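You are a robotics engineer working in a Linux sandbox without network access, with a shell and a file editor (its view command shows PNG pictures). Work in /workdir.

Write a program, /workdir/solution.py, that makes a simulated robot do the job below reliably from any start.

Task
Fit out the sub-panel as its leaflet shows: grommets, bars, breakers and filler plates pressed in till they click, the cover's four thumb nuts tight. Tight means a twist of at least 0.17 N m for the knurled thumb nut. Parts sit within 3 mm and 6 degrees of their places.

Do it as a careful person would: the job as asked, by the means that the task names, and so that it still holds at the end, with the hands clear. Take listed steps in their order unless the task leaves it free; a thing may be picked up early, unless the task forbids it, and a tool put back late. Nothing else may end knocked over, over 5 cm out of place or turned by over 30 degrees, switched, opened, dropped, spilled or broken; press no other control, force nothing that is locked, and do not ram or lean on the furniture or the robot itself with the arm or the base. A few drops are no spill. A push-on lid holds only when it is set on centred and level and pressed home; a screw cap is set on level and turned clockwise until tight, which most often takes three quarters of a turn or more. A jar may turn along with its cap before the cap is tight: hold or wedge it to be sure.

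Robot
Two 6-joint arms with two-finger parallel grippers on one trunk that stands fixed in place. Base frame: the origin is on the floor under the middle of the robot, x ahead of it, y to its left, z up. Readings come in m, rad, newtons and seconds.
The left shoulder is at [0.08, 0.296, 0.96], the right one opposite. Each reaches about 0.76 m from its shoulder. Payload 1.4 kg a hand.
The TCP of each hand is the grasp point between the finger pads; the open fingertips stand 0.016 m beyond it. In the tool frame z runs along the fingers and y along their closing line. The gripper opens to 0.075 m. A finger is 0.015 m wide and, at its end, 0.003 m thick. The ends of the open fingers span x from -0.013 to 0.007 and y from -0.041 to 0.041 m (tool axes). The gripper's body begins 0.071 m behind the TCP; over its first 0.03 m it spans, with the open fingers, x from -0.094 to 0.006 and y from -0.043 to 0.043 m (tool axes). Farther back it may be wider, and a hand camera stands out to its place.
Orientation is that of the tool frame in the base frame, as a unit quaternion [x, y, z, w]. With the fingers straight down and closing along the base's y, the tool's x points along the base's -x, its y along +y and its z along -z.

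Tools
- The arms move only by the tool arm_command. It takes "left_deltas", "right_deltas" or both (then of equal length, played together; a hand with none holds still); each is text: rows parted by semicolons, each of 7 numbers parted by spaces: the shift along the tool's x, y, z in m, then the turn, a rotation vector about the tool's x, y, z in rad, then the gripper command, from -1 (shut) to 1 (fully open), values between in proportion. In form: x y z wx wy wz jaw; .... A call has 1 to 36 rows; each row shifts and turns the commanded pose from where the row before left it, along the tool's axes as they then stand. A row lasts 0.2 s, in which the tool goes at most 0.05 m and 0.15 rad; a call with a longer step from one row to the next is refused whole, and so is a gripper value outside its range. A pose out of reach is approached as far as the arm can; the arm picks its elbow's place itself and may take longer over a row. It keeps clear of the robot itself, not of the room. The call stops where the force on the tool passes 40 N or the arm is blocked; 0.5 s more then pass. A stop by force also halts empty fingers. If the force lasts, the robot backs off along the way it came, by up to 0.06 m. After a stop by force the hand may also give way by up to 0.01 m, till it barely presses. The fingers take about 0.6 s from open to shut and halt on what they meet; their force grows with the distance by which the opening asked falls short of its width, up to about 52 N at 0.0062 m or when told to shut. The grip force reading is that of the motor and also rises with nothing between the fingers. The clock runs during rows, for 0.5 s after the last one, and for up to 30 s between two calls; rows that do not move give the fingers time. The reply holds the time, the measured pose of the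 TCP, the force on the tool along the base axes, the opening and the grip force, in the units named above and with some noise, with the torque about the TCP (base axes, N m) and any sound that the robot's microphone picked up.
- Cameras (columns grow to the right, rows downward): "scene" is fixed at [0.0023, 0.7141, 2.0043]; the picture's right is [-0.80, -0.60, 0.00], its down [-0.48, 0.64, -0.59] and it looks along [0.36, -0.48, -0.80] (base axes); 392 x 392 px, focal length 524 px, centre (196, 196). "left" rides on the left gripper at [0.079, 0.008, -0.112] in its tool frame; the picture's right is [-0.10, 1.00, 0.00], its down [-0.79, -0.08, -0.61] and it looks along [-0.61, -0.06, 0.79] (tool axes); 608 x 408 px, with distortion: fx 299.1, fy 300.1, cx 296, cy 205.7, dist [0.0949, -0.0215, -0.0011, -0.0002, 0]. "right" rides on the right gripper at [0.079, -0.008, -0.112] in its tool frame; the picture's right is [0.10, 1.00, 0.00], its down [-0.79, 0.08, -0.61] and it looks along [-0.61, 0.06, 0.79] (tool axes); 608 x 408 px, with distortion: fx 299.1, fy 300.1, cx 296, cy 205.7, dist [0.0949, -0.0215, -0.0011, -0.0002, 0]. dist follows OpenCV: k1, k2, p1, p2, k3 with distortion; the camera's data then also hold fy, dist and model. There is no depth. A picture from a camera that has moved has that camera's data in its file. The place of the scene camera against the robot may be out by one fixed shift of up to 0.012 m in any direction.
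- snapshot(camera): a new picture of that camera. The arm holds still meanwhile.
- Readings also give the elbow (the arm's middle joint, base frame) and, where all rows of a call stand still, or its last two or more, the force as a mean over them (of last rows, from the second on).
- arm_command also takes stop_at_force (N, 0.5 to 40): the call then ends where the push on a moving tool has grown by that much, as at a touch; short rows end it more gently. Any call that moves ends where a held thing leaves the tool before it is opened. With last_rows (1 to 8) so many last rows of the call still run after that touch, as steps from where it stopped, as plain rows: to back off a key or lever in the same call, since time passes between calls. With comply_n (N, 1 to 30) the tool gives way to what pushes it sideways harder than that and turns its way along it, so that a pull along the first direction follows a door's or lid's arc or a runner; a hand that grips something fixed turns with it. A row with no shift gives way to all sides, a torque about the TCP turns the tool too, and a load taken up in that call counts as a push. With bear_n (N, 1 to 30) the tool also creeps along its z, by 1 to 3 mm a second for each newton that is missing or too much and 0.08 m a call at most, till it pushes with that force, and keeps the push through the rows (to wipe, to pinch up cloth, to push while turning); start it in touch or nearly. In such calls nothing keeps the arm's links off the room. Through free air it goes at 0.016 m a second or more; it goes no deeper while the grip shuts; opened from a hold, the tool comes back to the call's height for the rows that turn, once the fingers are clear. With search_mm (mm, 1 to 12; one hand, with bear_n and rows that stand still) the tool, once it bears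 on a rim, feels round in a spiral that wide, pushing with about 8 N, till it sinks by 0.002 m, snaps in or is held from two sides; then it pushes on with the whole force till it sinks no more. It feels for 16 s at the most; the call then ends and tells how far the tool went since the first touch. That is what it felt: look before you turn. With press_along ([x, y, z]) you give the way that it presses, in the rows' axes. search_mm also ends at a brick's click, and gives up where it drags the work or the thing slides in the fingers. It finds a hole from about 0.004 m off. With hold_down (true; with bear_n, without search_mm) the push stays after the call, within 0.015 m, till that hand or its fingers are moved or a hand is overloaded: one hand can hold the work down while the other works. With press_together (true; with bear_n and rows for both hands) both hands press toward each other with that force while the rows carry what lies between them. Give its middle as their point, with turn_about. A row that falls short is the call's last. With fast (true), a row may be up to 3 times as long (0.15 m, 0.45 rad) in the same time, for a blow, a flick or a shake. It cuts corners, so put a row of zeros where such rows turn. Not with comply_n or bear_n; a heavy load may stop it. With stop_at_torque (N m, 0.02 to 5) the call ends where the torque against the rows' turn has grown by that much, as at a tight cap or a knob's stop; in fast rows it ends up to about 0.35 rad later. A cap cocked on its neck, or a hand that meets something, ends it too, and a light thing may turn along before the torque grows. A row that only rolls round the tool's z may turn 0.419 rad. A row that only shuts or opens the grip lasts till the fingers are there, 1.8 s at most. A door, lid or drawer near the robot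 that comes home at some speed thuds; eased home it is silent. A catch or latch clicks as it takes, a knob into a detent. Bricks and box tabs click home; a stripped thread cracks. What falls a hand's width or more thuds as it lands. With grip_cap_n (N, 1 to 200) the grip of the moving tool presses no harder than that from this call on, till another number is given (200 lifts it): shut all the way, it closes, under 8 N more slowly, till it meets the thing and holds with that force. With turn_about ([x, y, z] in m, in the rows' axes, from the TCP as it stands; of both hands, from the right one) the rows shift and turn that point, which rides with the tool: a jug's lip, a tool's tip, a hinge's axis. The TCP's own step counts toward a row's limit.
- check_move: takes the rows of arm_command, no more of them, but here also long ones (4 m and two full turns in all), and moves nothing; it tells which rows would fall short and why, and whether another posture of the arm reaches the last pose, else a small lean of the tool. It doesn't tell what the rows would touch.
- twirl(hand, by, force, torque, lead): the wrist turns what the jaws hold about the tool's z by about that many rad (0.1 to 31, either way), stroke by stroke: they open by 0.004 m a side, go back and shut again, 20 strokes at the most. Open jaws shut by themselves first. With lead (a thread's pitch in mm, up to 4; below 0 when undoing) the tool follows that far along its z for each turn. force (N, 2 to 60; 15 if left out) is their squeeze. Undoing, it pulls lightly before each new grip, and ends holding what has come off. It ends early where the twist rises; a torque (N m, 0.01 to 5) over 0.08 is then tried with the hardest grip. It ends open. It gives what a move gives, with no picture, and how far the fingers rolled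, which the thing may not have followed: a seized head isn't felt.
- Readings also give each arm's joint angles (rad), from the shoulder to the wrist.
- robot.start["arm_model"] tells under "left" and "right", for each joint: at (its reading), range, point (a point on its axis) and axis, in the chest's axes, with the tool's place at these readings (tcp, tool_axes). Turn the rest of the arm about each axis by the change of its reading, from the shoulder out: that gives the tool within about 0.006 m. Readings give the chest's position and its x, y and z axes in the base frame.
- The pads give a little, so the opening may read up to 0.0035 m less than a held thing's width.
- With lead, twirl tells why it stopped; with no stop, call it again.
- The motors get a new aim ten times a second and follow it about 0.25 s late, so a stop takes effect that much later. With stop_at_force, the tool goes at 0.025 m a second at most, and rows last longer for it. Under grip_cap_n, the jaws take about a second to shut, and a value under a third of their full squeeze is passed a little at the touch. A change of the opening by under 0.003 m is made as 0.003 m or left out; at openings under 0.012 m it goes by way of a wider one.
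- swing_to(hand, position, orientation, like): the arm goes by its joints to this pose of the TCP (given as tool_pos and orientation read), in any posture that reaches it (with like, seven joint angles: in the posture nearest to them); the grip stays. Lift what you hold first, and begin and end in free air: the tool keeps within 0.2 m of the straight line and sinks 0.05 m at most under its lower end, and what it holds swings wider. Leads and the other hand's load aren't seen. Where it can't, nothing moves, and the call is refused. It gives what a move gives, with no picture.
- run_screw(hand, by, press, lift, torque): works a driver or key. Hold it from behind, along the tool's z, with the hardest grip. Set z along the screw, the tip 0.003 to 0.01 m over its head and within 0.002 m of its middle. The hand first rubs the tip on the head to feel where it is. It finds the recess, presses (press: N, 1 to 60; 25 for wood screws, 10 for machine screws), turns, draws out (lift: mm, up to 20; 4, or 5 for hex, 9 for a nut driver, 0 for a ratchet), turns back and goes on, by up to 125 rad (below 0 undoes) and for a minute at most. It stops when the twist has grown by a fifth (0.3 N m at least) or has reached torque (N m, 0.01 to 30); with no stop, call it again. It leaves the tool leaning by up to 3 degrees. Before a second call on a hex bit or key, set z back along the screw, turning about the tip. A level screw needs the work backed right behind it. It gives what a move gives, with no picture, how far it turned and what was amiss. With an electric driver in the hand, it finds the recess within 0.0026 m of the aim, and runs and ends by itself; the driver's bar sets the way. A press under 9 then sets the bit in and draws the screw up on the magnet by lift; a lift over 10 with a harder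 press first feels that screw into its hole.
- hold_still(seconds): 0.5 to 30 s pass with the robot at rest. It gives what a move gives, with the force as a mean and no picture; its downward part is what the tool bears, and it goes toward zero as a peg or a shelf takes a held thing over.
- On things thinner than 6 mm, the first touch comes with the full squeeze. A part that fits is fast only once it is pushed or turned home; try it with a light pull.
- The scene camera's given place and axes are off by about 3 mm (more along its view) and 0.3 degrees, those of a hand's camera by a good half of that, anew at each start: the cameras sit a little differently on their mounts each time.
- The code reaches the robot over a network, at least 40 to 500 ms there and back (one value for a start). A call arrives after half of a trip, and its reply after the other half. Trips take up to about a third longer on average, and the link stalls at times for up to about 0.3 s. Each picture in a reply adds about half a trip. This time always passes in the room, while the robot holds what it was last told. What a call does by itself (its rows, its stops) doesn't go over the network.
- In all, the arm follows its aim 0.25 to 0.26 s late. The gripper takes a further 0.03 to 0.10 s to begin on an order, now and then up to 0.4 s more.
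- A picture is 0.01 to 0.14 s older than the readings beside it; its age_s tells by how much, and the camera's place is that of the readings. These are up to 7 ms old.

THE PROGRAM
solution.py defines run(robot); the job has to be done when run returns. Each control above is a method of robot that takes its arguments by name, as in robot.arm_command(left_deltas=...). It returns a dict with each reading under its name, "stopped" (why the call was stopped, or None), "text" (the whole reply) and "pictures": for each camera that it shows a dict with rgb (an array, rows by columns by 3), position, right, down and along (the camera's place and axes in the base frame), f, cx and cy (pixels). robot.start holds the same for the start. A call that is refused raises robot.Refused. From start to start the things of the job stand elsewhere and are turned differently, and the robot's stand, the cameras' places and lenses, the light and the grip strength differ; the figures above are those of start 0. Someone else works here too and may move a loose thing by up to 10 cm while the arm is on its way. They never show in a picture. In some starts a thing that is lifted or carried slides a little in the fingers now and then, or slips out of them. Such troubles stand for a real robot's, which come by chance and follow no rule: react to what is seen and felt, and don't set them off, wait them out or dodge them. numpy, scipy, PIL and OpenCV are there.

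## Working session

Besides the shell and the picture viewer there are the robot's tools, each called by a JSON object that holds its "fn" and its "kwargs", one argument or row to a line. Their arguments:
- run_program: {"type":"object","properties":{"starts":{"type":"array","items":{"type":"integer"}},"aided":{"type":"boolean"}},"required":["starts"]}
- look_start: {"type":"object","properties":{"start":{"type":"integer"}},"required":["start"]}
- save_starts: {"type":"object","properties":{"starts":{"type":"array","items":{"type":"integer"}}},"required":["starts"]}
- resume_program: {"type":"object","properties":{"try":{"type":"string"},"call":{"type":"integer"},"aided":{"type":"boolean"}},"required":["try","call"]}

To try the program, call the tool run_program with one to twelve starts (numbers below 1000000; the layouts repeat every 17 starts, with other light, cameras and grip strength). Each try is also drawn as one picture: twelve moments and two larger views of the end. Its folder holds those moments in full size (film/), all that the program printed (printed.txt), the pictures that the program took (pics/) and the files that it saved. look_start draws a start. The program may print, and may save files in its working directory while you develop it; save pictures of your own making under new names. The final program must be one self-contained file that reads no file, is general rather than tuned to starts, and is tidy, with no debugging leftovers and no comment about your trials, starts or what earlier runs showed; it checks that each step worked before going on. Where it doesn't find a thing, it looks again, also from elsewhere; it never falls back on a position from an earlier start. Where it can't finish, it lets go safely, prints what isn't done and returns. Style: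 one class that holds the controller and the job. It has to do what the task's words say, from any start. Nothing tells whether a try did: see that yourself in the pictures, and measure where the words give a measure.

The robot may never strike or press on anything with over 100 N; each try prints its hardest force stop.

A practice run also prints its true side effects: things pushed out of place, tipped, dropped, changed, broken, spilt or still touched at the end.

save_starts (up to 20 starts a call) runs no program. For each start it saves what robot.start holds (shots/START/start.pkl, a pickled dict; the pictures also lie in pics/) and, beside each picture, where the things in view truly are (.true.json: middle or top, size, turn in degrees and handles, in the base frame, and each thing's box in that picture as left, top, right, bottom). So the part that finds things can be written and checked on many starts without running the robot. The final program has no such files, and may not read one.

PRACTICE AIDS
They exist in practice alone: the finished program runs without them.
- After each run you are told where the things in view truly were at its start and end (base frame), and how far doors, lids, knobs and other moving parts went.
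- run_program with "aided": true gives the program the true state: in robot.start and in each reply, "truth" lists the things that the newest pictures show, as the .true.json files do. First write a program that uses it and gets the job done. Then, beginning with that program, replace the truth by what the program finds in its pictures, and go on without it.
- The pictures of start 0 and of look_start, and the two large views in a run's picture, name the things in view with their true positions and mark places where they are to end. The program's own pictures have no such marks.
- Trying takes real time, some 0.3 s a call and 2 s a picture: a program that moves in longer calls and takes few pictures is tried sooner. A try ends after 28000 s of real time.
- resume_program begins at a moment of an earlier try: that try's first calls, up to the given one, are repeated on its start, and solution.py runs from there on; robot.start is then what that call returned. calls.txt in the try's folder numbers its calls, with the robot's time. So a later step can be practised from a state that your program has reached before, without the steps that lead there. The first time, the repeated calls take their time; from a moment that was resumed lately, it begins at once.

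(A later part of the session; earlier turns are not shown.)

```bash
cd /workdir; cat src/d_parts.py src/e_job.py src/f_motion.py
```

```text
def breaker_shape(paint, poles):
    more = PITCH * (poles - 1)
    toggle = [(x * (9.2 + more / 2 - a), y * (5.2 - b) - 2.5, z) for x, y in grid((-1, 1), (-1, 1))
              for a, b, z in ((0, 0.9, 65), (0.9, 0, 65), (0, 0.9, 74.1), (0.9, 0, 74.1), (0.9, 0.9, 75))]
    solids = [box('black', 24.5 + more, 74, (8.5, 50)), box('black', 24.5 + more, 45.8, (50, 65)),
              solid(paint, toggle, step=2), box(paint, 24 + more, (8.5, 21.3), (65, 65.1), step=2)]
    for x in (np.arange(poles) - (poles - 1) / 2) * PITCH:
        solids += [box('black', (x - 9.95, x + 9.95), 67.2, (0, 8.5), foot=2),
                   rod('brass', (x, -30.7), 8.7, (50, 51.3), sides=12),
                   box('metal', (x - 5.75, x + 5.75), (-37.2, -37), (29.6, 42.3))]
    return shape(solids)


def bar_shape(paint):
    solids = [box(paint, 90, 16, (0, 10), step=2), box('metal', 85.6, 11, (10, 21.7), step=2)]
    for x in (np.arange(8) - 3.5) * 10.5:
        solids += [rod('black', (x, 15.8), 4.8, (-5.6, 5.6), Y, 8), rod('metal', (x, 0), 6, (21.7, 22), sides=8, edges=False)]
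    return shape(solids)


def grommet_shape():
    return shape([rod('white', (0, 0), (17.8, 20.7), (0, 1.6), sides=24), rod('white', (0, 0), 20.7, (1.6, 9), sides=24),
                  rod('white', (0, 0), 27, (9, 21), sides=32), rod('black', (0, 0), 13.2, (21, 21.1))])


def nut_shape():
    return shape([rod('metal', (0, 0), 14.2, (0, 5)), rod('metal', (0, 0), 24, (5, 15), sides=32),
                  rod('black', (0, 0), 5.8, (15, 15.1))])


def filler_shape():
    return shape([box('black', 24.4, 47.8, (0, 7.5), foot=1.7, step=2), box('black', 25, 54, (7.5, 9), step=2),
                  box('black', 11.2, 28.8, (9, 19), top=0.8, step=2)])


def cover_shape():
    sheet, print_ = (0, 1.5), (1.5, 1.6)
    solids = [box('steel', x, y, sheet, step=5) for x, y in ((330, (-105, -7.1)), (330, (42.5, 105)),
                                                             ((-165, -132.1), (-7.1, 42.5)), ((132.1, 165), (-7.1, 42.5)))]
    solids += [box('black', 68.3, (-36.7, -22.5), (1.5, 22), top=1.8), box('yellow', 149.5, (66.8, 82), print_, step=4),
               box('white', 201.2, (-90.3, -53.9), print_, step=4)]
    return shape(solids + [rod('wood', at, 8.2, print_, sides=12) for at in STUDS])


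def lit(dots, pose):
    """The dots that can show when a part rests thus; the shaded sides of light things tell little."""
    up = dots[:, 3:6] @ pose[Z, :3]
    weight = np.where((up > 0.5) | ~np.isin(dots[:, 6], [PAINT['white'], PAINT['metal']]), 1, 0.3)
    return np.c_[dots[:, :7], dots[:, 7] * weight][up > -0.5]


def kind(name, model, count, turns, ways):
    """turns: how many yaws look alike (0: all); ways: the turns that bring it from upright to each way it can rest."""
    corners = np.vstack([s.pts for s in model.solids])
    middle = (model.low + model.high) / 2
    radius = norm((corners - middle)[:, :2]).max()
    dots, few = speckles(model, 60 + 5000 * radius), speckles(model, 1600 * radius)
    poses = [frame(turn=turn) @ frame(-middle) for turn in ways]
    rests = [NS(pose=lifted(T, -put(T, corners)[:, Z].min()), dots=lit(dots, T), few=lit(few, T),
                key=lit(dots[np.isin(dots[:, 6], COLOURS)][::4], T)) for T in poses]
    return NS(name=name, model=model, count=count, turns=turns, rests=rests, middle=middle, radius=radius, few=few,
              skin=shell(model.solids, radius / 7), step=max(0.007, radius / 10))


UPRIGHT, QUARTER = (0, 0, 0), np.pi / 2
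ON_SIDES = [UPRIGHT, (0, QUARTER, 0), (0, -QUARTER, 0)]
KINDS = {k.name: k for k in (
    kind('cover', cover_shape(), 1, 1, [UPRIGHT]),
    kind('30 A breaker', breaker_shape('green', 2), 1, 1, ON_SIDES),
    kind('20 A breaker', breaker_shape('red', 1), 3, 1, ON_SIDES),
    kind('15 A breaker', breaker_shape('blue', 1), 3, 1, ON_SIDES),
    kind('neutral bar', bar_shape('white'), 1, 2, [UPRIGHT, (QUARTER, 0, 0), (-QUARTER, 0, 0)]),
    kind('ground bar', bar_shape('green'), 1, 2, [UPRIGHT, (QUARTER, 0, 0), (-QUARTER, 0, 0)]),
    kind('filler plate', filler_shape(), 2, 2, [UPRIGHT]),
    kind('grommet', grommet_shape(), 3, 0, [UPRIGHT]),
    kind('thumb nut', nut_shape(), 4, 0, [UPRIGHT]))}
FAMILIES = [[kind for name, kind in KINDS.items() if name.endswith(ends)]
            for ends in ('cover', 'breaker', ('bar', 'plate'), ('grommet', 'nut'))]


def sites_of(name):
    """Boxes whose faces the pads can take, each with its closing axis. A part is seated only by the first."""
    if name.endswith('breaker'):
        more = PITCH * name.startswith('30')
        toggle = 18.4 + more, (-7.7, 2.7), (65, 75)
        return [(X, *toggle), (Y, *toggle), (Y, 24.5 + more, 45.8, (50, 65)), (X, 24.5 + more, 74, (8.5, 50)),
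                *((Z, 19.9 + more, span, (0, top)) for span, top in (((23, 33), 50), ((-33, -23), 50), ((6, 22), 65), ((-22, -9), 65)))]
    if name.endswith('bar'):
        return [(Y, span, 11, (10, 21.7)) for span in (14, (20, 40))] + [(Z, span, 11, (0, 22)) for span in (16, (22, 42))]
    return {'cover': [(Y, span, (-36.7, -22.5), (1.5, 22)) for span in (18, (14, 33), (-33, -14))],
            'filler plate': [(X, 11.2, 14, (9, 19))],
            'grommet': [(Y, 4, 27, (9, 21))], 'thumb nut': [(Y, 4, 24, (5, 15))]}[name]


@lru_cache
def grips_of(name, every=False):
    """For each site and each way to come at it, the tool's pose on the part that holds best, or every one that holds."""
    kind, rows = KINDS[name], []
    part = [(kind.model, np.eye(4))]
    for i, (axis, *spans) in enumerate(sites_of(name)):
        site = box('hand', *spans, edges=False)
        middle, half = (site.low + site.high) / 2, (site.high - site.low) / 2
        width, plane = 2 * half[axis], np.arange(3) != axis
        shifts = grid(*[np.linspace(-1, 1, 9) * (half[k] + 0.003) if k != axis else [0] for k in range(3)])
        closing = {X: about(Z, QUARTER), Y: np.eye(4), Z: about(X, QUARTER)}[axis]
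        for angle, flip in grid(np.radians(np.arange(0, 360, 6 if i in (0, 1, 2) else 12)), (0, np.pi) if kind.turns == 1 or i else (0,)):
            tools = frame(middle + shifts) @ closing @ about(Y, angle) @ about(Z, flip) @ frame(-PAD)
            pads, way = put(tools, PAD_POINTS) - middle, tools[0, :3, Z]
            touch = (np.abs(pads) < half + 3e-4)[..., plane].all(-1)
            hold = np.sqrt(np.minimum(touch.sum(1) / (60 if kind.turns else 10), 1)) - 12 * norm(shifts)
            low, high = (kind.model.low, kind.model.high) if i else (site.low, site.high)
            beyond = (pads + middle > high - 0.0015) & (way > 0.4) | (pads + middle < low + 0.0015) & (way < -0.4)
            hold[beyond[..., plane if i else [Z]].any((1, 2))] = 0
            able = np.flatnonzero(hold > 0.3)
            room = gaps(part, put(tools[able], FINGER_TIPS + (width + 0.008) * TIPS_SPREAD)).min(-1)
            hold = np.minimum(hold[able] + 0.15, 1) * np.interp(room, (0.0013, 0.0035), (0.7, 1), left=0) + 0.01 * hold[able]
            for k in np.flatnonzero(hold > 0.3)[::2] if every else np.argsort(-hold)[:int(hold.any())]:
                if hold[k] > 0.1 and gaps(part, put(tools[able[k]], HAND_POINTS + (width + 0.01) * HAND_SPREAD)).min() > 0.0013:
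                    rows.append((tools[able[k]], width, 0.0, hold[k], i == 0 and way[Z] < -0.45, 100 * i + 10 * flip + angle))
    return NS(**dict(zip(('tool', 'width', 'extra', 'worth', 'seats', 'way'), map(np.array, zip(*rows)))))


def subset(grips, which):
    return NS(**{key: np.asarray(value)[which] for key, value in vars(grips).items()})


def spins(kind):
    """The turns that leave a part looking the same."""
    return about(Z, np.linspace(0, 2 * np.pi, kind.turns or 36, endpoint=False))


# A bar serves as a stick when it is held by its +x end; in the stick's frame, as in the tool's, z runs to the tip.
STICK = about(Y, QUARTER)


def pushing_poses(points, height):
    """Poses at which the tip of a thing with these points pushes along x at the origin, and how well its front suits."""
    yaw, pitch, roll = np.radians(grid(np.arange(0, 360, 90), np.arange(-60, 61, 10), np.arange(-60, 61, 5))).T
    poses = np.concatenate([about(Z, yaw + np.radians(more)) @ about(X, roll) @ about(Y, np.pi + pitch) for more in (0, -7, 7)])
    P = put(poses, points)
    above = P[..., Z] - P[..., Z].min(1, keepdims=True)
    lead, foot = (np.where(above < band, P[..., X], -9) for band in (height - 0.006, 0.003))
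    front = lead > lead.max(1, keepdims=True) - 0.0015
    left, right = np.where(front, P[..., Y], -9).max(1), np.where(front, P[..., Y], 9).min(1)
    able = (left - right > 0.007) & (lead.max(1) - foot.max(1) < 0.005)
    shifts = [np.c_[-lead.max(1), (left - right - 0.007) * side / 2 - (left + right) / 2, 0.0065 - P[..., Z].min(1)] for side in (0, -0.7, 0.7)]
    suits = np.outer((1, 0.6, 0.6), np.minimum(left - right, 0.018)[able] / 0.018)
    return np.concatenate([(frame(shift) @ poses)[able] for shift in shifts]), suits.ravel()


def task(name, place, *at):
    return NS(kind=KINDS[name], place=place, seat=frame(np.array(at) / 1000))


def slot(number):
    return (number - 5.5) * PITCH, SLOT_Y


LEAFLET = [*(task('grommet', f'hole {i + 1}', *at, -8.7) for i, at in enumerate(HOLES)),
           task('neutral bar', 'the white seat', -SEAT_X, SEAT_Y, 2.5), task('ground bar', 'the green seat', SEAT_X, SEAT_Y, 2.5),
           task('30 A breaker', 'slots 1 and 2', *slot(1.5), SLOT_Z),
           *(task('20 A breaker', f'slot {n}', *slot(n), SLOT_Z) for n in (3, 5, 6)),
           *(task('15 A breaker', f'slot {n}', *slot(n), SLOT_Z) for n in (4, 7, 8)),
           task('cover', 'the studs', 0, 0, RIM),
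           *(task('thumb nut', f'stud {i + 1}', *at, RIM + 1.5) for i, at in enumerate(STUDS)),
           *(task('filler plate', f'slot {n}', *slot(n), RIM - 6) for n in (9, 10))]


def overlap(a, b):
    """Whether two parts would take up the same room."""
    near = norm(a.pose[:3, 3] - b.pose[:3, 3]) < 2 * (a.kind.radius + b.kind.radius)
    return near and any((gaps([(other.kind.model, other.pose)], put(one.pose, one.kind.few[:, :3])) < 0.001).mean() > 0.2
                        for one, other in ((a, b), (b, a)))
# ---------------------------------------------------------------- the controller and the job

# An arm's reading errors: its base (shift, turn), its joints' zeros, its camera's mount (shift, turn).
ERROR_MEAN = np.r_[0, 0, 0, 0, -0.016, 0, 0, 0.01, 0.015, -0.017, np.zeros(8)]
ERROR_SPREAD = np.r_[[0.002] * 3, 0.006, 0.008, 0.003, 0.015, 0.012, 0.015, 0.05, 0.04, 0.04, [0.002] * 3, [0.004] * 3]
BACKLASH = 0.0022
SPRINGS = np.array([80, 80, 80, 10, 10, 10])
STICTION = np.array([3.3, 13.5, 4.5, 5, 5.5, 4]) / 1000
FLEX = 0.075
TIGHT = 0.26
SWAY = 3.5
FULL_OPENING = 0.075
SURVEY = [(0, 0.16, 1.0, 0), (0, 0.3, 1.02, 10), (5, 0.36, 1.04, 25), (-20, 0.34, 1.04, 25), (-22, 0.2, 1.0, 3)]
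NUDGES = 0.0013 * np.array([(0, 0), (1, 0), (-1, 0), (0, 1), (0, -1), (2, 1), (-2, -1), (-2, 1), (2, -1)])
ATTITUDES = Rotation.random(700, random_state=0).as_rotvec()


class Setback(Exception):
    """A step did not go as planned."""


class NoWay(Setback):
    """No part is known that could be brought to its seat."""


class NoRoom(Setback):
    """No clear way leads to a posture; the arm has not moved."""


class Job:
    def __init__(self, robot):
        self.robot, self.reading = robot, robot.start
        self.hands = [self.new_hand(name, side) for name, side in (('left', 1), ('right', -1))]
        self.panel, self.sightings, self.parts, self.bounds, self.area, self.meetings = None, [], [], [], None, None
        self.clicked, self.random, self.mishaps, self.lost = False, np.random.default_rng(0), 0, None
        self.doubts, self.failures = [], []

    # ------------------------------------------------------------ readings and calibration

    def new_hand(self, name, side):
        arm = arm_geometry(self.reading['arm_model'][name], np.array([0, 0, 0.96]))
        hand = NS(name=name, side=side, arm=arm, errors=ERROR_MEAN.copy(), play=0.0, q=None, jaw=1.0, held=None,
                  grip=None, astray=False, bias=np.zeros(6), strain=np.zeros(6), mount_fits=[])
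        self.read(hand)
        hand.aim = hand.q.copy()
        hand.mount = inv(forward(arm, hand.q)) @ develop(self.reading['pictures'][name]).read
        return hand

    def read(self, hand):
        """The joints' readings are coarse: sharpen them with the reading of the tool's pose."""
        r, arm = {key[len(hand.name) + 1:]: v for key, v in self.reading.items() if key.startswith(hand.name)}, hand.arm
        q = (np.array(r['joint angles'])[JOINTS] - arm.zero) * arm.sign
        back = inv(forward(arm, q))
        weight = 1 / np.repeat([1.2e-4, 1e-3], 3)
        J = twist(back @ forward(arm, q + 1e-4 * np.eye(6))).T * 1e4 * weight[:, None]
        miss = twist(back @ frame(r['tool_pos'], Rotation.from_quat(r['orientation']).as_rotvec())) * weight
        q += np.linalg.solve(J.T @ J + np.eye(6) / 4e-4 ** 2, J.T @ miss)
        if hand.q is not None:
            hand.play = np.clip(hand.play + hand.q[0] - q[0], -BACKLASH, BACKLASH)
        hand.q, hand.width, hand.force, hand.moment = q, r['width'], np.array(r['force']), np.array(r['moment'])

    @staticmethod
    def base_of(hand, errors):
        return hand.arm.shifts[0] @ untwist(errors[:6]) @ inv(hand.arm.shifts[0])

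    def tool(self, hand, q=None, play=None, errors=None):
        """Where the tool truly is at these readings."""
        q, errors = hand.q - hand.strain if q is None else q, hand.errors if errors is None else errors
        play = np.multiply.outer(hand.play if play is None else play, np.eye(6)[0])
        return self.base_of(hand, errors) @ forward(hand.arm, q + errors[6:12] + sag(hand.arm, q) + play)

    def joints(self, hand, T):
        """The readings at which the tool truly is at T."""
        q = inverse(hand.arm, inv(self.base_of(hand, hand.errors)) @ T)
        return q - hand.errors[6:12] - sag(hand.arm, q)

    def other(self, hand):
        return self.hands[hand is self.hands[0]]

    @staticmethod
    def limbs(hand, q=None):
        frames = link_frames(hand.arm, hand.q if q is None else q)
        return [(model, frames[joint]) for joint, model in LIMBS.items()]

    def arm_shapes(self, hand, q=None):
        return self.limbs(hand, q) + hand_shapes(hand.width, self.tool(hand, q))

    def camera_mount(self, hand, errors=None):
        return hand.mount @ untwist((hand.errors if errors is None else errors)[12:])

    def view_of(self, hand, picture):
        view = develop(picture)
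        view.hand, view.play, view.width = hand, hand.play, hand.width
        view.q = inverse(hand.arm, view.read @ inv(hand.mount)) - hand.strain
        back = inv(self.locate(view).pose)
        robot = [(model, back @ T) for model, T in self.limbs(hand) + self.arm_shapes(self.other(hand)) + [(TRUNK, np.eye(4))]]
        robot += hand_shapes(hand.width, inv(self.camera_mount(hand)), PALM)
        hit = cast([(TABLE, back @ frame((0, 0, TABLE_Z)))] + robot, rays_at(view, coarse_pixels(view)))
< truncated lines 274-318 >
...ew.whole & (np.arange(view.size[1]) < view.centre[1] + 90)[:, None]})
        found = fit(lower, pair, inv(hand.mount), prior=stiffness(0.02, 0.004), reaches=(5, 3, 2))
        if found and found.score > 0.4:
            loose = np.linalg.inv(found.info + stiffness(0.02, 0.004)) + np.linalg.inv(stiffness(4e-4, 0.002))
            hand.mount_fits.append(NS(back=inv(found.T), root=np.linalg.cholesky(np.linalg.inv(loose)).T))

    # ------------------------------------------------------------ finding the panel

    def spot_panel(self, view):
        """Search one view for the panel, by its colours and then by its edges."""
        view.suits = rate_paints(view)
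        explain(view, [(TABLE, frame((0, 0, TABLE_Z)))])
        trials = grid(np.arange(0.25, 0.76, 0.025), np.arange(-0.4, 0.41, 0.025), np.radians(np.arange(-150, -29, 12)))
        poses = flat_poses(trials, TABLE_Z + PANEL_HEIGHT / 1000)
        gain, area = np.hstack([gains(view, PANEL_DOTS, some) for some in np.array_split(poses, 50)])
        if area[gain.argmax()] < 15000:
            return None
        T = inv(view.pose) @ poses[gain.argmax()]
        for span, count, blur in (((0.045, 0.045, 0.21), (17, 17, 11), 2.5), ((0.008, 0.008, 0.04), (7, 7, 7), 1.5)):
            poses = T @ flat_poses(grid(*[np.linspace(-1, 1, n) for n in count]) * span, 0)
            T = poses[edge_gains(view, outline(view, PANEL, T), poses, blur).argmax()]
        view.coarse, view.best = T, (gain.max(), area[gain.argmax()])  #dbg
        found = fit(view, PANEL, T, reaches=(10, 8, 6, 4, 3, 2, 1.5))
        return found if found and found.score > 0.45 and found.count > 400 else None

    # ------------------------------------------------------------ moving

    def hear(self, reply):
        self.reading = reply
        self.clicked |= 'snap' in reply.get('heard', '')
        for hand in self.hands:
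            self.read(hand)
        odd = {k: v for k, v in self.reading.items() if not k.startswith(('left_', 'right_', 'chest', 'left joints', 'right joints', 'stops so')) and k not in ('time', 'text', 'pictures', 'truth') and v}  #dbg
        if odd: log('   reply:', odd.get('stopped', '')[:70], odd.get('heard', ''), [k for k in odd if not k.startswith(('stopped', 'heard'))] or '')  #dbg

    def command(self, hand, rows, **options):
        text = ';'.join(' '.join(f'{v:.6f}' for v in (*row, hand.jaw)) for row in rows)
        self.hear(self.robot.arm_command(**{hand.name + '_deltas': text}, **options))
        short = [text for key, text in self.reading.items() if 'out of reach' in key]
        if self.reading['stopped'] or short:
            for each in self.hands if self.reading['stopped'] else [hand]:
                each.aim, each.astray, each.strain = each.q + each.bias, True, np.zeros(6)
            raise Setback(self.reading['stopped'] or short[0])

    def send(self, hand, aims, **options):
        """Command a list of postures, one a row unless that is too long a step."""
        aims = np.vstack([hand.aim, np.clip(aims, *(hand.arm.limits + (0.02, -0.02)).T)])
        while (rows := self.rows(hand, aims, 0.048, 0.146)).max() > 1:
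            aims = np.vstack([aims[0], *(np.linspace(a, b, 2 + int(n))[1:] for a, b, n in zip(aims, aims[1:], rows))])
        for i in range(1, len(aims), 36):
            poses = forward(hand.arm, np.vstack([hand.aim, aims[i:i + 36]]))
            self.command(hand, twist(inv(poses[:-1]) @ poses[1:]), **options)
            hand.aim = aims[i:i + 36][-1]
            self.check_hold(hand)

    @staticmethod
    def rows(hand, postures, shift, turn):
        """How many rows of this size it takes from each posture to the next."""
        poses = forward(hand.arm, postures)
        moves = twist(inv(poses[:-1]) @ poses[1:])
        return np.maximum(norm(moves[:, :3]) / shift, norm(moves[:, 3:]) / turn)

    def glide(self, hand, postures, step=0.04, **options):
        """Aim through these postures, easing in and out; after a long way, give the links time to catch up."""
        knots = np.vstack([hand.aim, postures])
        fine = np.vstack([np.linspace(a, b, 12, endpoint=False) for a, b in zip(knots, knots[1:])] + [knots[-1]])
        swing = np.abs(np.diff(fine[:, :3], axis=0)).max(1)
        rows = np.r_[0, np.cumsum(np.maximum(self.rows(hand, fine, step, min(0.13, 5 * step)), swing / 0.11) + 1e-9)]
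        count = int(np.ceil(rows[-1])) + (2 if rows[-1] > 1 else 0)
        pace = np.minimum(np.minimum(np.arange(count), np.arange(count)[::-1]) + 0.7, 2.2)
        times = np.cumsum(np.r_[pace, np.zeros(min(5, int(swing.sum() / 0.1)))]) / pace.sum() * rows[-1]
        self.send(hand, np.array([np.interp(times, rows, column) for column in fine.T]).T, **options)

    def set_jaw(self, hand, width, **options):
        hand.jaw = float(np.clip(2 * width / FULL_OPENING - 1, -1, 1))
        self.send(hand, [hand.aim], **options)

    def snapshot(self, hand):
        return self.view_of(hand, self.robot.snapshot(camera=hand.name)['pictures'][hand.name])

    def rates(self, hand, q, point=(0, 0, 0)):
        """Shift of a point of the tool, and its turn, per turn of each joint (base axes)."""
        F = link_frames(hand.arm, q)
        axes = np.array([F[j][:3, AXES[j]] for j in range(6)])
        return np.c_[np.cross(axes, put(F[6], point) - np.array([T[:3, 3] for T in F[:6]])), axes].T

    def friction(self, hand, q):
        """How far each joint's aim has to lead before it moves."""
        return STICTION * (1, 2 * norm(forward(hand.arm, q)[:2, 3] - hand.arm.links[0, :2]), 1, 1, 1, 1)

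    def move(self, hand, postures, step=0.04, free=True, **options):
        """Bring the readings along these postures, allowing for the joints' friction; in free air, learn their sag."""
        knots = np.vstack([hand.q - hand.strain, postures])
        way, friction = np.tanh(np.diff(knots, axis=0) / 0.0015), self.friction(hand, knots[-1])
        hand.strain = np.zeros(6)
        self.glide(hand, knots + hand.bias + friction * np.vstack([way[:1], way]), step, **options)
        if free:
            lag = hand.aim - hand.q
            hand.bias += 0.5 * (lag - friction * way[-1] - hand.bias) * (np.abs(knots[-1] - knots[-2]) > 0.0015)
            hand.bias = hand.bias.clip(lag - friction - 0.004, lag + friction + 0.004).clip(-0.035, 0.035)

    def slide(self, hand, T, step=0.012, free=True):
        """Take the tool to T in a straight line."""
        here = self.tool(hand)
        way = twist(inv(here) @ T)
        shares = np.linspace(0, 1, 2 + int(norm(way[:3]) / 0.02 + norm(way[3:]) / 0.1))[1:, None]
        self.move(hand, self.joints(hand, here @ untwist(shares * way)), step, free)

    def miss(self, hand, T, point=PAD):
        return put(self.tool(hand), point) - put(T, point)

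    def correct(self, hand, T, point, spare=0.002, free=True):
        """One step toward T that leaves small errors of height and turn alone, since chasing them only adds jitter."""
        here, miss = self.tool(hand), self.miss(hand, T, point)
        turn, pivot = twist(T @ inv(here))[3:], put(here, point)
        shift = miss.clip(-spare, spare) * UP - miss
        self.slide(hand, frame(pivot + shift, turn - turn.clip(-0.008, 0.008)) @ frame(-pivot) @ here, 0.006, free)

    def settle(self, hand, T, within=0.001, point=PAD, tries=8, spare=0.002):
        """Correct till a point of the tool is where it should be; gives how far it stays off."""
        trace = []  #dbg
        for _ in range(tries):
            miss = self.miss(hand, T, point)
            trace.append(f'{norm(miss[:2]) * 1000:.1f}/{miss[Z] * 1000:.0f}')  #dbg
            if norm(miss[:2]) < within and abs(miss[Z]) < spare:
                break
            self.correct(hand, T, point, spare / 2)
        log('   settle', *trace, (self.miss(hand, T, point) * 1000).round(1))  #dbg
        return norm(self.miss(hand, T, point))

    def press(self, hand, T, forces, point):
        """Push with these forces, one a row, at a point of the tool that is kept over its place at T."""
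        q = self.joints(hand, lifted(T, self.miss(hand, T, point)[Z]))
        push = forces @ self.rates(hand, q, point)[:3] / SPRINGS
        self.send(hand, q + hand.bias + (1 + FLEX) * push + self.friction(hand, q) * np.tanh(push / 0.004))
        hand.strain = FLEX * push[-1]

    def way_out(self, hand, T):
        """Poses on the roomiest straight way from T: where the hand first comes clear of things, and a little farther."""
        angles, lengths = np.radians(np.arange(-80, 81, 16)), np.arange(0.005, 0.1, 0.005)
        ways = np.vstack([UP, np.c_[np.sin(angles), 0 * angles, -np.cos(angles)] @ T[:3, :3].T])
        tools = frame(ways[:, None] * lengths[:, None]) @ T
        postures = self.joints(hand, tools.reshape(-1, 4, 4))
        room = self.room_along(hand, postures).clip(max=0.009)
        room = np.minimum(room, (slack(hand.arm, postures) - 0.03) / 3).reshape(len(ways), -1)
        ends = (room >= room.max(1, keepdims=True) - 0.001).argmax(1)
        merit = [np.r_[r[:end + 1], np.full(8, r[end])][:8].mean() + r[:end + 1].min() / 2 - 0.02 * lengths[end] for r, end in zip(room, ends)]
        k = np.argmax(merit + (0.03 if hand.held else 0.0008) * ways[:, Z] - 0.0008 * ways @ T[:3, Z])
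        farther = ends[k] + np.cumprod(room[k, ends[k] + 1:ends[k] + 4] > room[k, ends[k]] - 0.002).sum()
        return tools[k, ends[k]], tools[k, farther]

    def raised(self, hand, T, height):
        """The posture at a height over T, or as high as the arm can go there."""
        postures = self.joints(hand, lifted(T, np.linspace(height, 0, 9)))
        return postures[np.minimum(slack(hand.arm, postures), 0.03).argmax()]

    def withdraw(self, hand):
        if hand.astray:
            self.regain(hand)
        self.slide(hand, self.way_out(hand, self.tool(hand))[1])

    def reach(self, hand, T):
        """Bring the open fingers round a part; False if they do not get there."""
        near, far = self.way_out(hand, T)
        if norm(self.miss(hand, far)) > 0.03:
            self.travel(hand, self.joints(hand, far))
        for _ in range(2):
            self.slide(hand, near)
            if self.settle(hand, near, 0.0015) < 0.004:
                self.slide(hand, T)
                return self.settle(hand, T, 0.0013, tries=4) < 0.005
            self.regain(hand, 0.003)
        return False

    def regain(self, hand, rise=0.0):
        """After a halt the commanded pose is not known exactly: command one outright."""
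        T = lifted(forward(hand.arm, hand.q + hand.bias), rise)
        if slack(hand.arm, inverse(hand.arm, T)) < 0.02:
            T = forward(hand.arm, hand.q + 0.1 * (self.home(hand) - hand.q))
        try:
            self.hear(self.robot.swing_to(hand=hand.name, position=T[:3, 3].tolist(), like=self.reading[hand.name + '_joint angles'],
                                          orientation=Rotation.from_matrix(T[:3, :3]).as_quat().tolist()))
        except self.robot.Refused as refusal:
            log('   regain refused', refusal)  #dbg
            return
        hand.astray = bool(self.reading['stopped'])
        hand.aim = hand.q + hand.bias if hand.astray else inverse(hand.arm, T)
        log('   regain', ((hand.aim - hand.q) * 1000).round(), self.reading['stopped'])  #dbg

    @staticmethod
    def limb_room(hand, postures, things):
        frames = link_frames(hand.arm, postures)
        return gaps(things, np.concatenate([put(frames[j], pts) for j, pts in LIMB_POINTS.items()], -2), 0.07).min(-1) - 0.038

    def arm_room(self, hand, postures, things, widths):
        """The room between an arm and some things. The robot goes by its readings to keep clear of its own trunk."""
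        room = np.minimum(hand_room(things, self.tool(hand, postures), widths), self.limb_room(hand, postures, things))
        return np.minimum(room, hand_room([(TRUNK, np.eye(4))], forward(hand.arm, postures + hand.bias), widths) - 0.002)

    def room_along(self, hand, postures):
        """The room that the arm and what it holds have at each posture."""
        tools, things = self.tool(hand, postures), self.obstacles(hand.held) + self.arm_shapes(self.other(hand))
        room = self.arm_room(hand, postures, things, max(hand.width, (hand.jaw + 1) / 2 * FULL_OPENING))
        if hand.held:
            room = np.minimum(room, gaps(things, put(tools @ inv(hand.grip.tool), hand.held.kind.skin)).min(-1))
        bulk = gaps([(BULK, self.tool(self.other(hand)))], put(tools, BULK_POINTS), 0.1).min(-1) - 0.06
        return np.minimum(room, np.maximum(bulk, bulk / 10 + 0.004))

    def ways(self, hand, goal):
        """Lists of postures that end at a goal, the simplest first."""
        rise, home = np.array([0, -0.12, 0, 0.12, 0, 0]), self.home(hand)
        for via in ([], [np.r_[goal[0], home[1:]]], [home]):
            for a, b in ((0, 0), (1, 1), (2, 1), (1, 2), (2, 2), (3, 3), (4, 4)):
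                yield [hand.q + a * rise, *via, goal + b * rise, goal]
        for spread in np.linspace(0.1, 0.5, 40):
            shares = self.random.uniform(0, 0.6, (2, 6))
            yield [*(hand.q, goal) + shares * (home - (hand.q, goal)) + self.random.normal(0, spread / 2, (2, 6)), goal]

    def travel(self, hand, goal):
        """Go to a posture by the simplest way that is clear."""
        if hand.astray:
            self.regain(hand)
        if self.room_along(hand, hand.q[None])[0] < 0.005:
            self.withdraw(hand)
        ends, best = np.minimum(self.room_along(hand, np.array([hand.q, goal])), 0.016), NS(margin=-1)
        for count, way in enumerate(self.ways(hand, goal)):
            knots = np.vstack([hand.q, np.clip(way, *(hand.arm.limits + (0.03, -0.03)).T)])
            path = np.vstack([np.linspace(a, b, 1 + int(np.abs(b - a).max() / 0.03), endpoint=False) for a, b in zip(knots, knots[1:])])
            need = np.min([0.13 * np.abs(path - q).max(1) + 0.8 * end - 0.001 for q, end in zip((hand.q, goal), ends)], 0).clip(max=0.013)
            room = np.minimum(self.room_along(hand, path), (slack(hand.arm, path) + 0.1) / 5)
            if (room - need).min() > best.margin:
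                best = NS(margin=(room - need).min(), way=knots[1:][norm(np.diff(knots, axis=0)) > 0], touch=(room - need.clip(max=0.002)).min())
            if best.margin > -0.0001 * max(0, count - 20):
                break
        log(f'   travel {hand.name} way {count} room {best.margin * 1000:.0f} ends', (ends * 1000).round())  #dbg
        if best.touch < -0.001 or ends[1] < -0.002:
            raise NoRoom('there is no clear way')
        if len(best.way):
            self.move(hand, best.way)

    def home(self, hand):
        return self.joints(hand, aimed((0.2, 0.38 * hand.side, 1.0), 0.5 * hand.side, 0))

    def rest(self, hand):
        if np.abs(hand.q - self.home(hand)).max() > 0.1:
            self.travel(hand, self.home(hand))
```

```bash
cd /workdir; cat src/g_find.py src/h_plan.py
```

```text
    # ------------------------------------------------------------ finding the parts

    def scene(self, without=None):
        return [(TABLE, frame((0, 0, TABLE_Z))), (PANEL, self.panel)] + [
            (part.kind.model, part.pose) for part in self.parts if part is not without]

    def around(self, view, pose, without=None):
        """What may hide or border a thing at this pose, in the camera's frame."""
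        back, toward = inv(view.pose), pose[:3, 3] - view.pose[:3, 3]
        things = self.scene(without)
        offsets = np.array([put(T, model.corners.mean(0)) for model, T in things]) - view.pose[:3, 3]
        reach = np.array([norm(model.high - model.low) / 2 + 0.09 for model, _ in things])
        near = norm(np.cross(offsets, toward / norm(toward))) < reach
        return [(model, back @ T) for (model, T), keep in zip(things, near) if keep]

    @staticmethod
    def total_gain(views, dots, poses):
        total = np.zeros(len(poses))
        for view in views:
            P = put(inv(view.pose), poses[:, :3, 3])
            seen = np.flatnonzero((np.abs(pixels(view, P) - view.size / 2) < view.size / 2 + 40).all(1) & (norm(P) < 0.65))
            for some in np.array_split(seen, len(seen) * len(dots) // 100000 + 1):
                gain, area = gains(view, dots, poses[some])
                total[some] += gain - area
        return total

    def seeds(self, views):
        """Places on the table where the pictures show something that is not yet accounted for."""
        spots = put(self.panel, np.c_[grid(np.arange(-0.6, 0.6, 0.007), np.arange(-0.28, 0.23, 0.007), [-0.008])])
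        total, count = np.zeros(len(spots)), np.full(len(spots), 1e-3)
        for view in views:
            P = put(inv(view.pose), spots)
            u, v = (pixels(view, P) / COARSE + 0.5).clip(0, np.array(view.depth.shape[::-1]) - 1).astype(int).T
            weight = (P[:, Z] < view.depth[v, u] + 0.003) * (P[:, Z] > 0) * (norm(P) < 0.65) / norm(P) ** 4
            total, count = total + weight * -view.known[v, u], count + weight
        return spots[total / count > 1.0, :2]

    def refine(self, views, offer):
        """Climb from a rough pose on the table to the best gain near it."""
        kind, place = offer.kind, twist(offer.pose @ inv(offer.rest.pose))[[0, 1, 5]]
        steps = grid((0, -0.5, 0.5), (0, -0.5, 0.5), np.array([0, -1, 1]) / kind.radius if kind.turns else [0])
        for span in (1, 1, 0.5, 0.5, 0.25):
            places = place + span * kind.step * steps
            gain = self.total_gain(views, offer.rest.dots, flat_poses(places, TABLE_Z) @ offer.rest.pose)
            place = places[gain.argmax()]
        offer.pose, offer.merit = flat_poses(place, TABLE_Z) @ offer.rest.pose, gain.max()

    def fit_lying(self, view, part, closely=False):
        """Fit a part that lies on something level to one view's edges."""
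        prior, up = stiffness(0.005, 0.08 if part.kind.turns else 0.002, frame(part.kind.middle)), part.pose[Z, :3]
        prior += stiffness((1, 1, 0.002 if closely else 0.001), (0.005, 0.005, 9), frame(part.kind.middle) @ inv(part.pose * (1, 1, 1, 0) + np.diag((0, 0, 0, 1))))
        problem = view, part.kind.model, inv(view.pose) @ part.pose, self.around(view, part.pose, part), prior
        return seek(*problem) if closely else fit(*problem, (6, 3, 1.5))

    def recheck(self, view, part):
        """Set a lying part's pose as a close view shows it; gives how well they agree, or None if too little of it shows."""
        found = self.fit_lying(view, part)
        if found and found.score < 0.6:
            found = self.fit_lying(view, part, closely=True)
        if not found or found.count < len(part.kind.model.marks) / 14:
            return None
        middle, shift = put(part.pose, part.kind.middle), view.pose @ found.T @ inv(part.pose)
        log(f'   recheck {part.kind.name} {found.score:.2f} {found.count}/{len(part.kind.model.marks)}', ((put(shift, middle) - middle) * 1000).round(1), (twist(shift)[3:] * 1000).round())  #dbg
        if found.score > 0.35:
            part.pose = frame(put(shift, middle)) @ about(Z, twist(shift)[5]) @ frame(-middle) @ part.pose
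        return found.score

    def identify(self, view, part):
        """Tell by its colours whether a part is another of the same form or lies end for end; True if it was mistaken."""
        options = [(kind, part.pose @ about(Z, turn)) for kind in KINDS.values() for turn in (0, np.pi)[:1 + (kind.turns == 1)]
                   if np.allclose(kind.model.corners, part.kind.model.corners)]
        if len(options) == 1:
            return False
        view.suits, merits = rate_paints(view), []
        for kind, pose in options:
            explain(view, self.scene(part)[2:] + [(kind.model, pose)])
            merits.append(view.known[view.depth > 0].sum())
        known = next(i for i, (kind, _) in enumerate(options) if kind is part.kind)
        merits = np.array(merits) - merits[known]
        log('   identify', part.kind.name, merits.round())  #dbg
        if merits.max() > 40:
            part.kind, part.pose = options[merits.argmax()]
        return merits.max() > 40

    def loose(self):
        return [part for part in self.parts if not part.fitted and not any(part is hand.held for hand in self.hands)]

    def forget(self, part):
        log('FORGET', part.kind.name, put(part.pose, part.kind.middle).round(3))  #dbg
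        self.parts = [other for other in self.parts if other is not part]

    def review(self, view, target):
        """Check a part and its neighbours against a new view, unless two searches have borne them out; True if they lie as was thought."""
        same = True
        for part in self.loose():
            if gaps([(part.kind.model, part.pose)], put(target.pose, target.kind.few[:, :3]), 0.07).min() < 0.06:
                score, middle = self.recheck(view, part), put(part.pose, part.kind.middle)
                doubtful = score is not None and score < 0.3 or part is target and not score
                if doubtful and sum(norm(middle - spot) < 0.005 for spot in self.doubts) < 2:
                    self.doubts.append(middle)
                    self.forget(part)
                    same = False
        return same

    def sharpen(self, views, part):
        """Set a lying part's pose from the edges in the nearest views; gives how well they agree with it."""
        kind, middle, seen = part.kind, put(part.pose, part.kind.middle), []
        for view in sorted(views, key=lambda view: norm(view.pose[:3, 3] - middle)):
            if len(seen) < 4 and np.abs(pixels(view, put(inv(view.pose), middle)) / view.size - 0.5).max() < 0.5 + kind.radius:
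                marks = outline(view, kind.model, inv(view.pose) @ part.pose, self.around(view, part.pose, part))
                seen += [(view, marks)] * (len(marks.idx) > len(kind.model.marks) / 14)
        if not seen:
            return 0
        for span, count, blur in ((0.004 + min(kind.radius, 0.05) / 5, 9, 2), (0.002, 3, 1.2)):
            steps = np.linspace(-span, span, count)
            moves = frame(middle) @ flat_poses(grid(steps, steps, steps[::2] / kind.radius * 0.8 if kind.turns else [0]), 0) @ frame(-middle)
            gain = sum(edge_gains(view, marks, inv(view.pose) @ moves @ part.pose, blur) for view, marks in seen)
            part.pose = moves[gain.argmax()] @ part.pose
        part.edge = gain.max() / len(seen)  #dbg
        middle, found = put(part.pose, kind.middle), [(0, 0, 0, 0, 1e-9)]
        for view, _ in seen:
            f = self.fit_lying(view, part)
            if f:
                shift = view.pose @ f.T @ inv(part.pose)
                found.append([*(put(shift, middle) - middle)[:2], twist(shift)[5], f.score, f.count / f.T[Z, 3] ** 2])
        found = np.array(found)
        part.scores = found[1:, 3]  #dbg
        x, y, yaw = np.average(found[:, :3], 0, found[:, 4] * found[:, 3] ** 4 + 1e-9)
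        part.pose = frame(middle + (x, y, 0)) @ about(Z, yaw) @ frame(-middle) @ part.pose
        return np.average(found[:, 3], 0, found[:, 4] * found[:, 3] + 1e-9)

    def find_parts(self, views):
        """Add the parts that are not yet known. The best offer is checked ever more closely till it is taken or dropped."""
        for view in views:
            view.suits = rate_paints(self.locate(view))
            explain(view, self.scene())
        for family in FAMILIES:
            seeds = self.seeds(views)
            offers = [offer for kind in family if self.missing(kind) and len(seeds) for offer in self.offers(views, kind, seeds)]
            patience = 120 * sum(self.missing(kind) for kind in family)
            while offers and patience:
                patience -= 1
                best = offers.pop(np.argmax([offer.merit for offer in offers]))
                if best.stage == 0:
                    self.refine(views, best)
                elif best.stage == 1:
                    best.score = self.sharpen(views, best)
                    best.merit = self.total_gain(views, best.rest.dots, best.pose[None])[0] * min(1, best.score / 0.62) ** 2
                else:
                    log('found', best.kind.name, put(best.pose, best.kind.middle).round(3), f'{best.score:.2f} {best.merit:.0f}')  #dbg
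                    self.parts.append(best)
                    for view in views:
                        explain(view, [(best.kind.model, best.pose)], afresh=False)
                    offers = [offer for offer in offers if self.missing(offer.kind) and not overlap(offer, best)]
                    continue
                best.stage += 1
                twin = any(o.kind is best.kind and o.stage >= best.stage and norm(twist(inv(o.pose) @ best.pose) * (1, 1, 1, 0.03, 0.03, 0.03)) < 0.003 for o in offers)
                if best.merit > 0 and best.score > 0.35 and not twin and not any(overlap(best, part) for part in self.parts):
                    offers.append(best)

    def missing(self, kind):
        return max(0, kind.count - sum(part.kind is kind for part in self.parts))

    def offers(self, views, kind, seeds):
        """Rough poses of a kind of part that suit the pictures better than those next to them."""
        yaws = np.arange(0, 2 * np.pi / kind.turns, min(0.35, 2 * kind.step / kind.radius)) if kind.turns else np.zeros(1)
        seeds = np.unique(np.round(seeds / kind.step), axis=0) * kind.step
        places = np.c_[np.repeat(seeds, len(yaws), 0), np.tile(yaws, len(seeds))]
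        found = []
        for rest in kind.rests:
            poses = flat_poses(places, TABLE_Z) @ rest.pose
            gain = np.zeros(len(poses))
            likely = self.total_gain(views, rest.key, poses) > 0 if len(rest.key) else gain == 0
            gain[likely] = self.total_gain(views, rest.few, poses[likely])
            while gain.max() > 0:
                i = gain.argmax()
                found.append(NS(kind=kind, rest=rest, pose=poses[i], merit=gain[i], stage=0, score=1, fitted=False))
                same_way = np.cos((places[:, 2] - places[i, 2]) * kind.turns) > 0.7
                gain[(norm(places[:, :2] - places[i, :2]) < 2.5 * kind.step) & same_way] = 0
        return found

    # ------------------------------------------------------------ planning how to hold a part

    def obstacles(self, without=None):
        return self.scene(without) + self.bounds + [(TRUNK, np.eye(4))]

    def ease(self, hand, poses, grips, things, spare=0.01, doubt=0.0015, rise=0.04):
        """From 0 to 1 for each pose of a part and each grip: how well the hand gets there from above."""
        down = -poses[:, Z, :3] @ grips.tool[:, :3, Z].T
        score, (i, k) = np.zeros(down.shape), np.nonzero(down > 0.35)
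        tools = poses[i] @ grips.tool[k]
        reach = np.min([slack(hand.arm, self.joints(hand, lifted(tools, height))) for height in (0, rise)], 0)
        i, k, tools, reach = (a[reach > 0] for a in (i, k, tools, reach))
        room = self.arm_room(hand, self.joints(hand, lifted(tools, 0.003)), things, np.minimum((grips.width + grips.extra)[k] + spare, FULL_OPENING))
        least = -0.0005 if hand.held and len(grips.tool) == 1 else doubt
        roomy = np.interp(room - least, (0, 0.001 + 2 * doubt, 0.008), (0, 0.85, 1))
        score[i, k] = np.sqrt((reach / 0.35).clip(0, 1)) * (0.6 + 0.4 * down[i, k]) * roomy
        return score

    def varied(self, scores):
        """The more has gone wrong, the more a choice is left to chance."""
        return scores * self.random.uniform(0.7 ** self.mishaps, 1, np.shape(scores))

    def inside(self, spots):
        """How far spots lie within the part of the table on which things stood."""
        return -(spots[..., :2] @ self.area[:, :2].T + self.area[:, 2]).max(-1)

    def stages(self, part, rest):
        """Free places on the table where a part can be laid thus to be taken anew, each with its yaws."""
        things, kind = self.scene(part)[1:] + [(TRUNK, frame((0.02, 0, -0.06)))], part.kind
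        spots = grid(np.arange(0.2, 0.75, 0.02), np.arange(-0.55, 0.55, 0.02), [TABLE_Z + 0.005])
        free = np.minimum(gaps(things, spots, 0.15), 3 * self.inside(spots) + 0.02)
        free -= 0.012 + (kind.model.high - kind.model.low)[:2].min() / 2
        free, places = free.clip(0, 0.04) / (0.2 + norm(spots[:, :2] - (0.35, 0))), []
        while len(places) < 12 and free.any():
            spot = spots[free.argmax()]
            free[norm(spots - spot) < (0.04 if kind.name == 'cover' else 0.07)] = 0
            poses = flat_poses(grid([spot[X]], [spot[Y]], np.radians(np.arange(0, 360, 15))), TABLE_Z) @ rest.pose
            skins = put(poses, kind.skin)
            poses = poses[(self.inside(skins).min(1) > -0.005 - 0.5 * kind.radius) & (gaps(things, skins).min(1) > 0.012)
                          & (gaps(self.bounds, skins, 0.05).min(1) > 0.04)]
            places += [poses] * (len(poses) > 0)
        return places

    def lay_out(self):
        """Note how much of the table is in use, and poses for handing over: best beside the panel, so that nothing can fall into it."""
        self.area = ConvexHull(np.vstack([put(T, model.corners)[:, :2] for model, T in self.scene()[1:]])).equations
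        back = max(put(inv(self.panel) @ T, model.corners)[:, Y].max() for model, T in self.scene()[1:])
        self.bounds = [(BACKDROP, self.panel @ frame((0, max(0, back - 0.19), 0)))]
        spots = grid(np.arange(0.28, 0.5, 0.02), np.arange(-0.2, 0.3, 0.02), [TABLE_Z])
        safety = np.minimum(gaps([(PANEL, self.panel)], spots, 0.07), self.inside(spots) + 0.02).clip(0, 0.07) / 0.07
        chosen = np.unique([np.argmax(safety - weight * norm(spots[:, :2] - (0.38, 0))) for weight in (2, 20)])
        self.meetings = NS(poses=frame(spots[chosen, None] + 0.2 * UP, ATTITUDES).reshape(-1, 4, 4),
                           worth=np.repeat(0.4 + 0.6 * safety[chosen], len(ATTITUDES)))

    def offering(self, hand, part, grips):
        """From 0 to 1 for each grip: how well a hand can hold a part thus at each of the poses for handing over."""
        score = np.zeros((len(grips.tool), len(self.meetings.poses)), np.float32)
        for row, tool in zip(score, grips.tool):
            tools = self.meetings.poses @ (frame(-part.kind.middle) @ tool)
            able = (put(tools, WRIST.corners).min(1)[:, [X, Z]] > (0.15, TABLE_Z + 0.1)).all(1) & (tools[:, Y, Z] * hand.side < 0.1)
            postures = inverse(hand.arm, tools[able]) - hand.errors[6:12]
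            ease = np.sqrt((slack(hand.arm, postures) / 0.35 - 0.15).clip(0, 1))
            ease[ease > 0] *= (self.limb_room(hand, postures[ease > 0], [(TRUNK, np.eye(4))]) / 0.015).clip(0, 1)
            row[able] = ease
        return score

    @staticmethod
    def apart(first, second, wanted):
        """From 0 to 1 for each pair of grips: how much room two hands on one part leave each other."""
        room = np.zeros((len(first.tool), len(second.tool)))
        for i, (tool, width) in enumerate(zip(first.tool, first.width)):
            k = np.flatnonzero(wanted[i] & (second.tool[:, :3, Z] @ tool[:3, Z] < 0.3))
            things = hand_shapes(width, tool)[:2] + hand_shapes(width + 0.012, tool)
            room[i, k] = hand_room(things, second.tool[k], np.minimum(second.width[k] + 0.012, FULL_OPENING))
        spread = norm(put(first.tool, BULK_POINTS[0])[:, None] - put(second.tool, BULK_POINTS[0]))
        return ((room - 0.002) / 0.006).clip(0, 1) * ((spread - 0.1) / 0.07).clip(0.1, 1)

    def prospects(self, hand, part, grips, task, depth, memo):
        """For each grip: how well the part gets from there to its seat with so many changes of grip, and the next step."""
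        if task is None:
            return np.ones(len(grips.tool)), [None] * len(grips.tool)
        things, full = self.obstacles(part), grips_of(part.kind.name)
        seats = self.panel @ task.seat @ spins(part.kind)
        score = np.zeros((len(seats), len(grips.tool)))
        score[:, grips.seats] = self.ease(hand, seats, subset(grips, grips.seats), things, 0.006, 0.0008, 0.04 + 0.04 * part.kind.name.endswith('breaker'))
        for failure in self.failures:
            score *= 1 - 0.75 * np.exp(-(norm(twist(inv(failure) @ seats[:, None] @ grips.tool)[..., 3:]) / 0.3) ** 2)
        value, steps = score.max(0), [NS(how='seat', pose=seats[i]) for i in score.argmax(0)]
        if not depth:
            return value, steps
        onward = {}
        for each in self.hands:
            if (each.name, depth) not in memo:
                memo[each.name, depth] = self.prospects(each, part, full, task, depth - 1, memo)[0] * full.worth
            useful = np.argsort(-memo[each.name, depth])[:min(80, np.count_nonzero(memo[each.name, depth]))]
            onward[each.name] = subset(full, useful), memo[each.name, depth][useful]

        def offer(scores, step):
            for k in np.flatnonzero(scores > value):
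                value[k], steps[k] = scores[k], step(k)

        takes, worth = onward[self.other(hand).name]
        if part.kind.name != 'cover' and len(worth):
            takes.tool = about(Z, 0 if part.kind.turns else QUARTER) @ takes.tool
            mine, its = self.offering(hand, part, grips) * self.varied(self.meetings.worth), self.offering(self.other(hand), part, takes)
            pairs = np.array([(its[:, row > 0] * row[row > 0]).max(1, initial=0) for row in mine]) * worth
            pairs *= (0.6 if part.kind.radius > 0.035 else 0.2) * self.apart(grips, takes, pairs > np.maximum(value[:, None] / 0.6, 0.01))
            offer(pairs.max(1), lambda k: NS(how='hand over', grip=subset(takes, pairs[k].argmax()), pose=self.meetings.poses[
                (mine[k] * its[pairs[k].argmax()]).argmax()] @ frame(-part.kind.middle)))
        rests = part.kind.rests[:(value.max() < 0.4) * (1 if depth < 2 else 9)]
        for i, rest in enumerate(rests):
            memo[i] = memo[i] if i in memo else self.stages(part, rest)
        for poses in (poses for i in range(len(rests)) for poses in memo[i]):
            after = np.max([(self.ease(each, poses, onward[each.name][0], things) * onward[each.name][1]).max(1, initial=0)
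                            for each in self.hands], 0)
            if after.any():
                best = np.argsort(-after)[:np.count_nonzero(after)]
                poses, after = (poses[best], after[best, None]) if part.kind.turns else (poses, after.max())
                score = 0.5 * self.ease(hand, poses, grips, things) * self.varied(after)
                offer(score.max(0), lambda k: NS(how='stand', pose=poses[score[:, k].argmax()]))
        return value, steps

    def best_pick(self, part, task, depth, every):
        """The hand and grip to take a part with, and how well the whole way to its seat promises to go."""
        grips, poses, best, memo = grips_of(part.kind.name, every), part.pose @ spins(part.kind), NS(value=0), {}
        for hand in self.hands:
            score = self.ease(hand, poses, grips, self.obstacles(part)) * grips.worth
            able = np.argsort(-score.max(0))[:np.count_nonzero(score.any(0))]
            able = able[np.unique(grips.way[able], return_index=True)[1]]
            if len(able):
                value, steps = self.prospects(hand, part, subset(grips, able), task, depth, memo)
                value *= self.varied(score.max(0)[able])
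                k = value.argmax()
                if value[k] > best.value:
                    best = NS(value=value[k], hand=hand, part=part, grip=subset(grips, able[k]), step=steps[k],
                              ease=score.max(0)[able[k]] / grips.worth[able[k]],
                              pose=poses[score[:, able[k]].argmax()])
        return best
```

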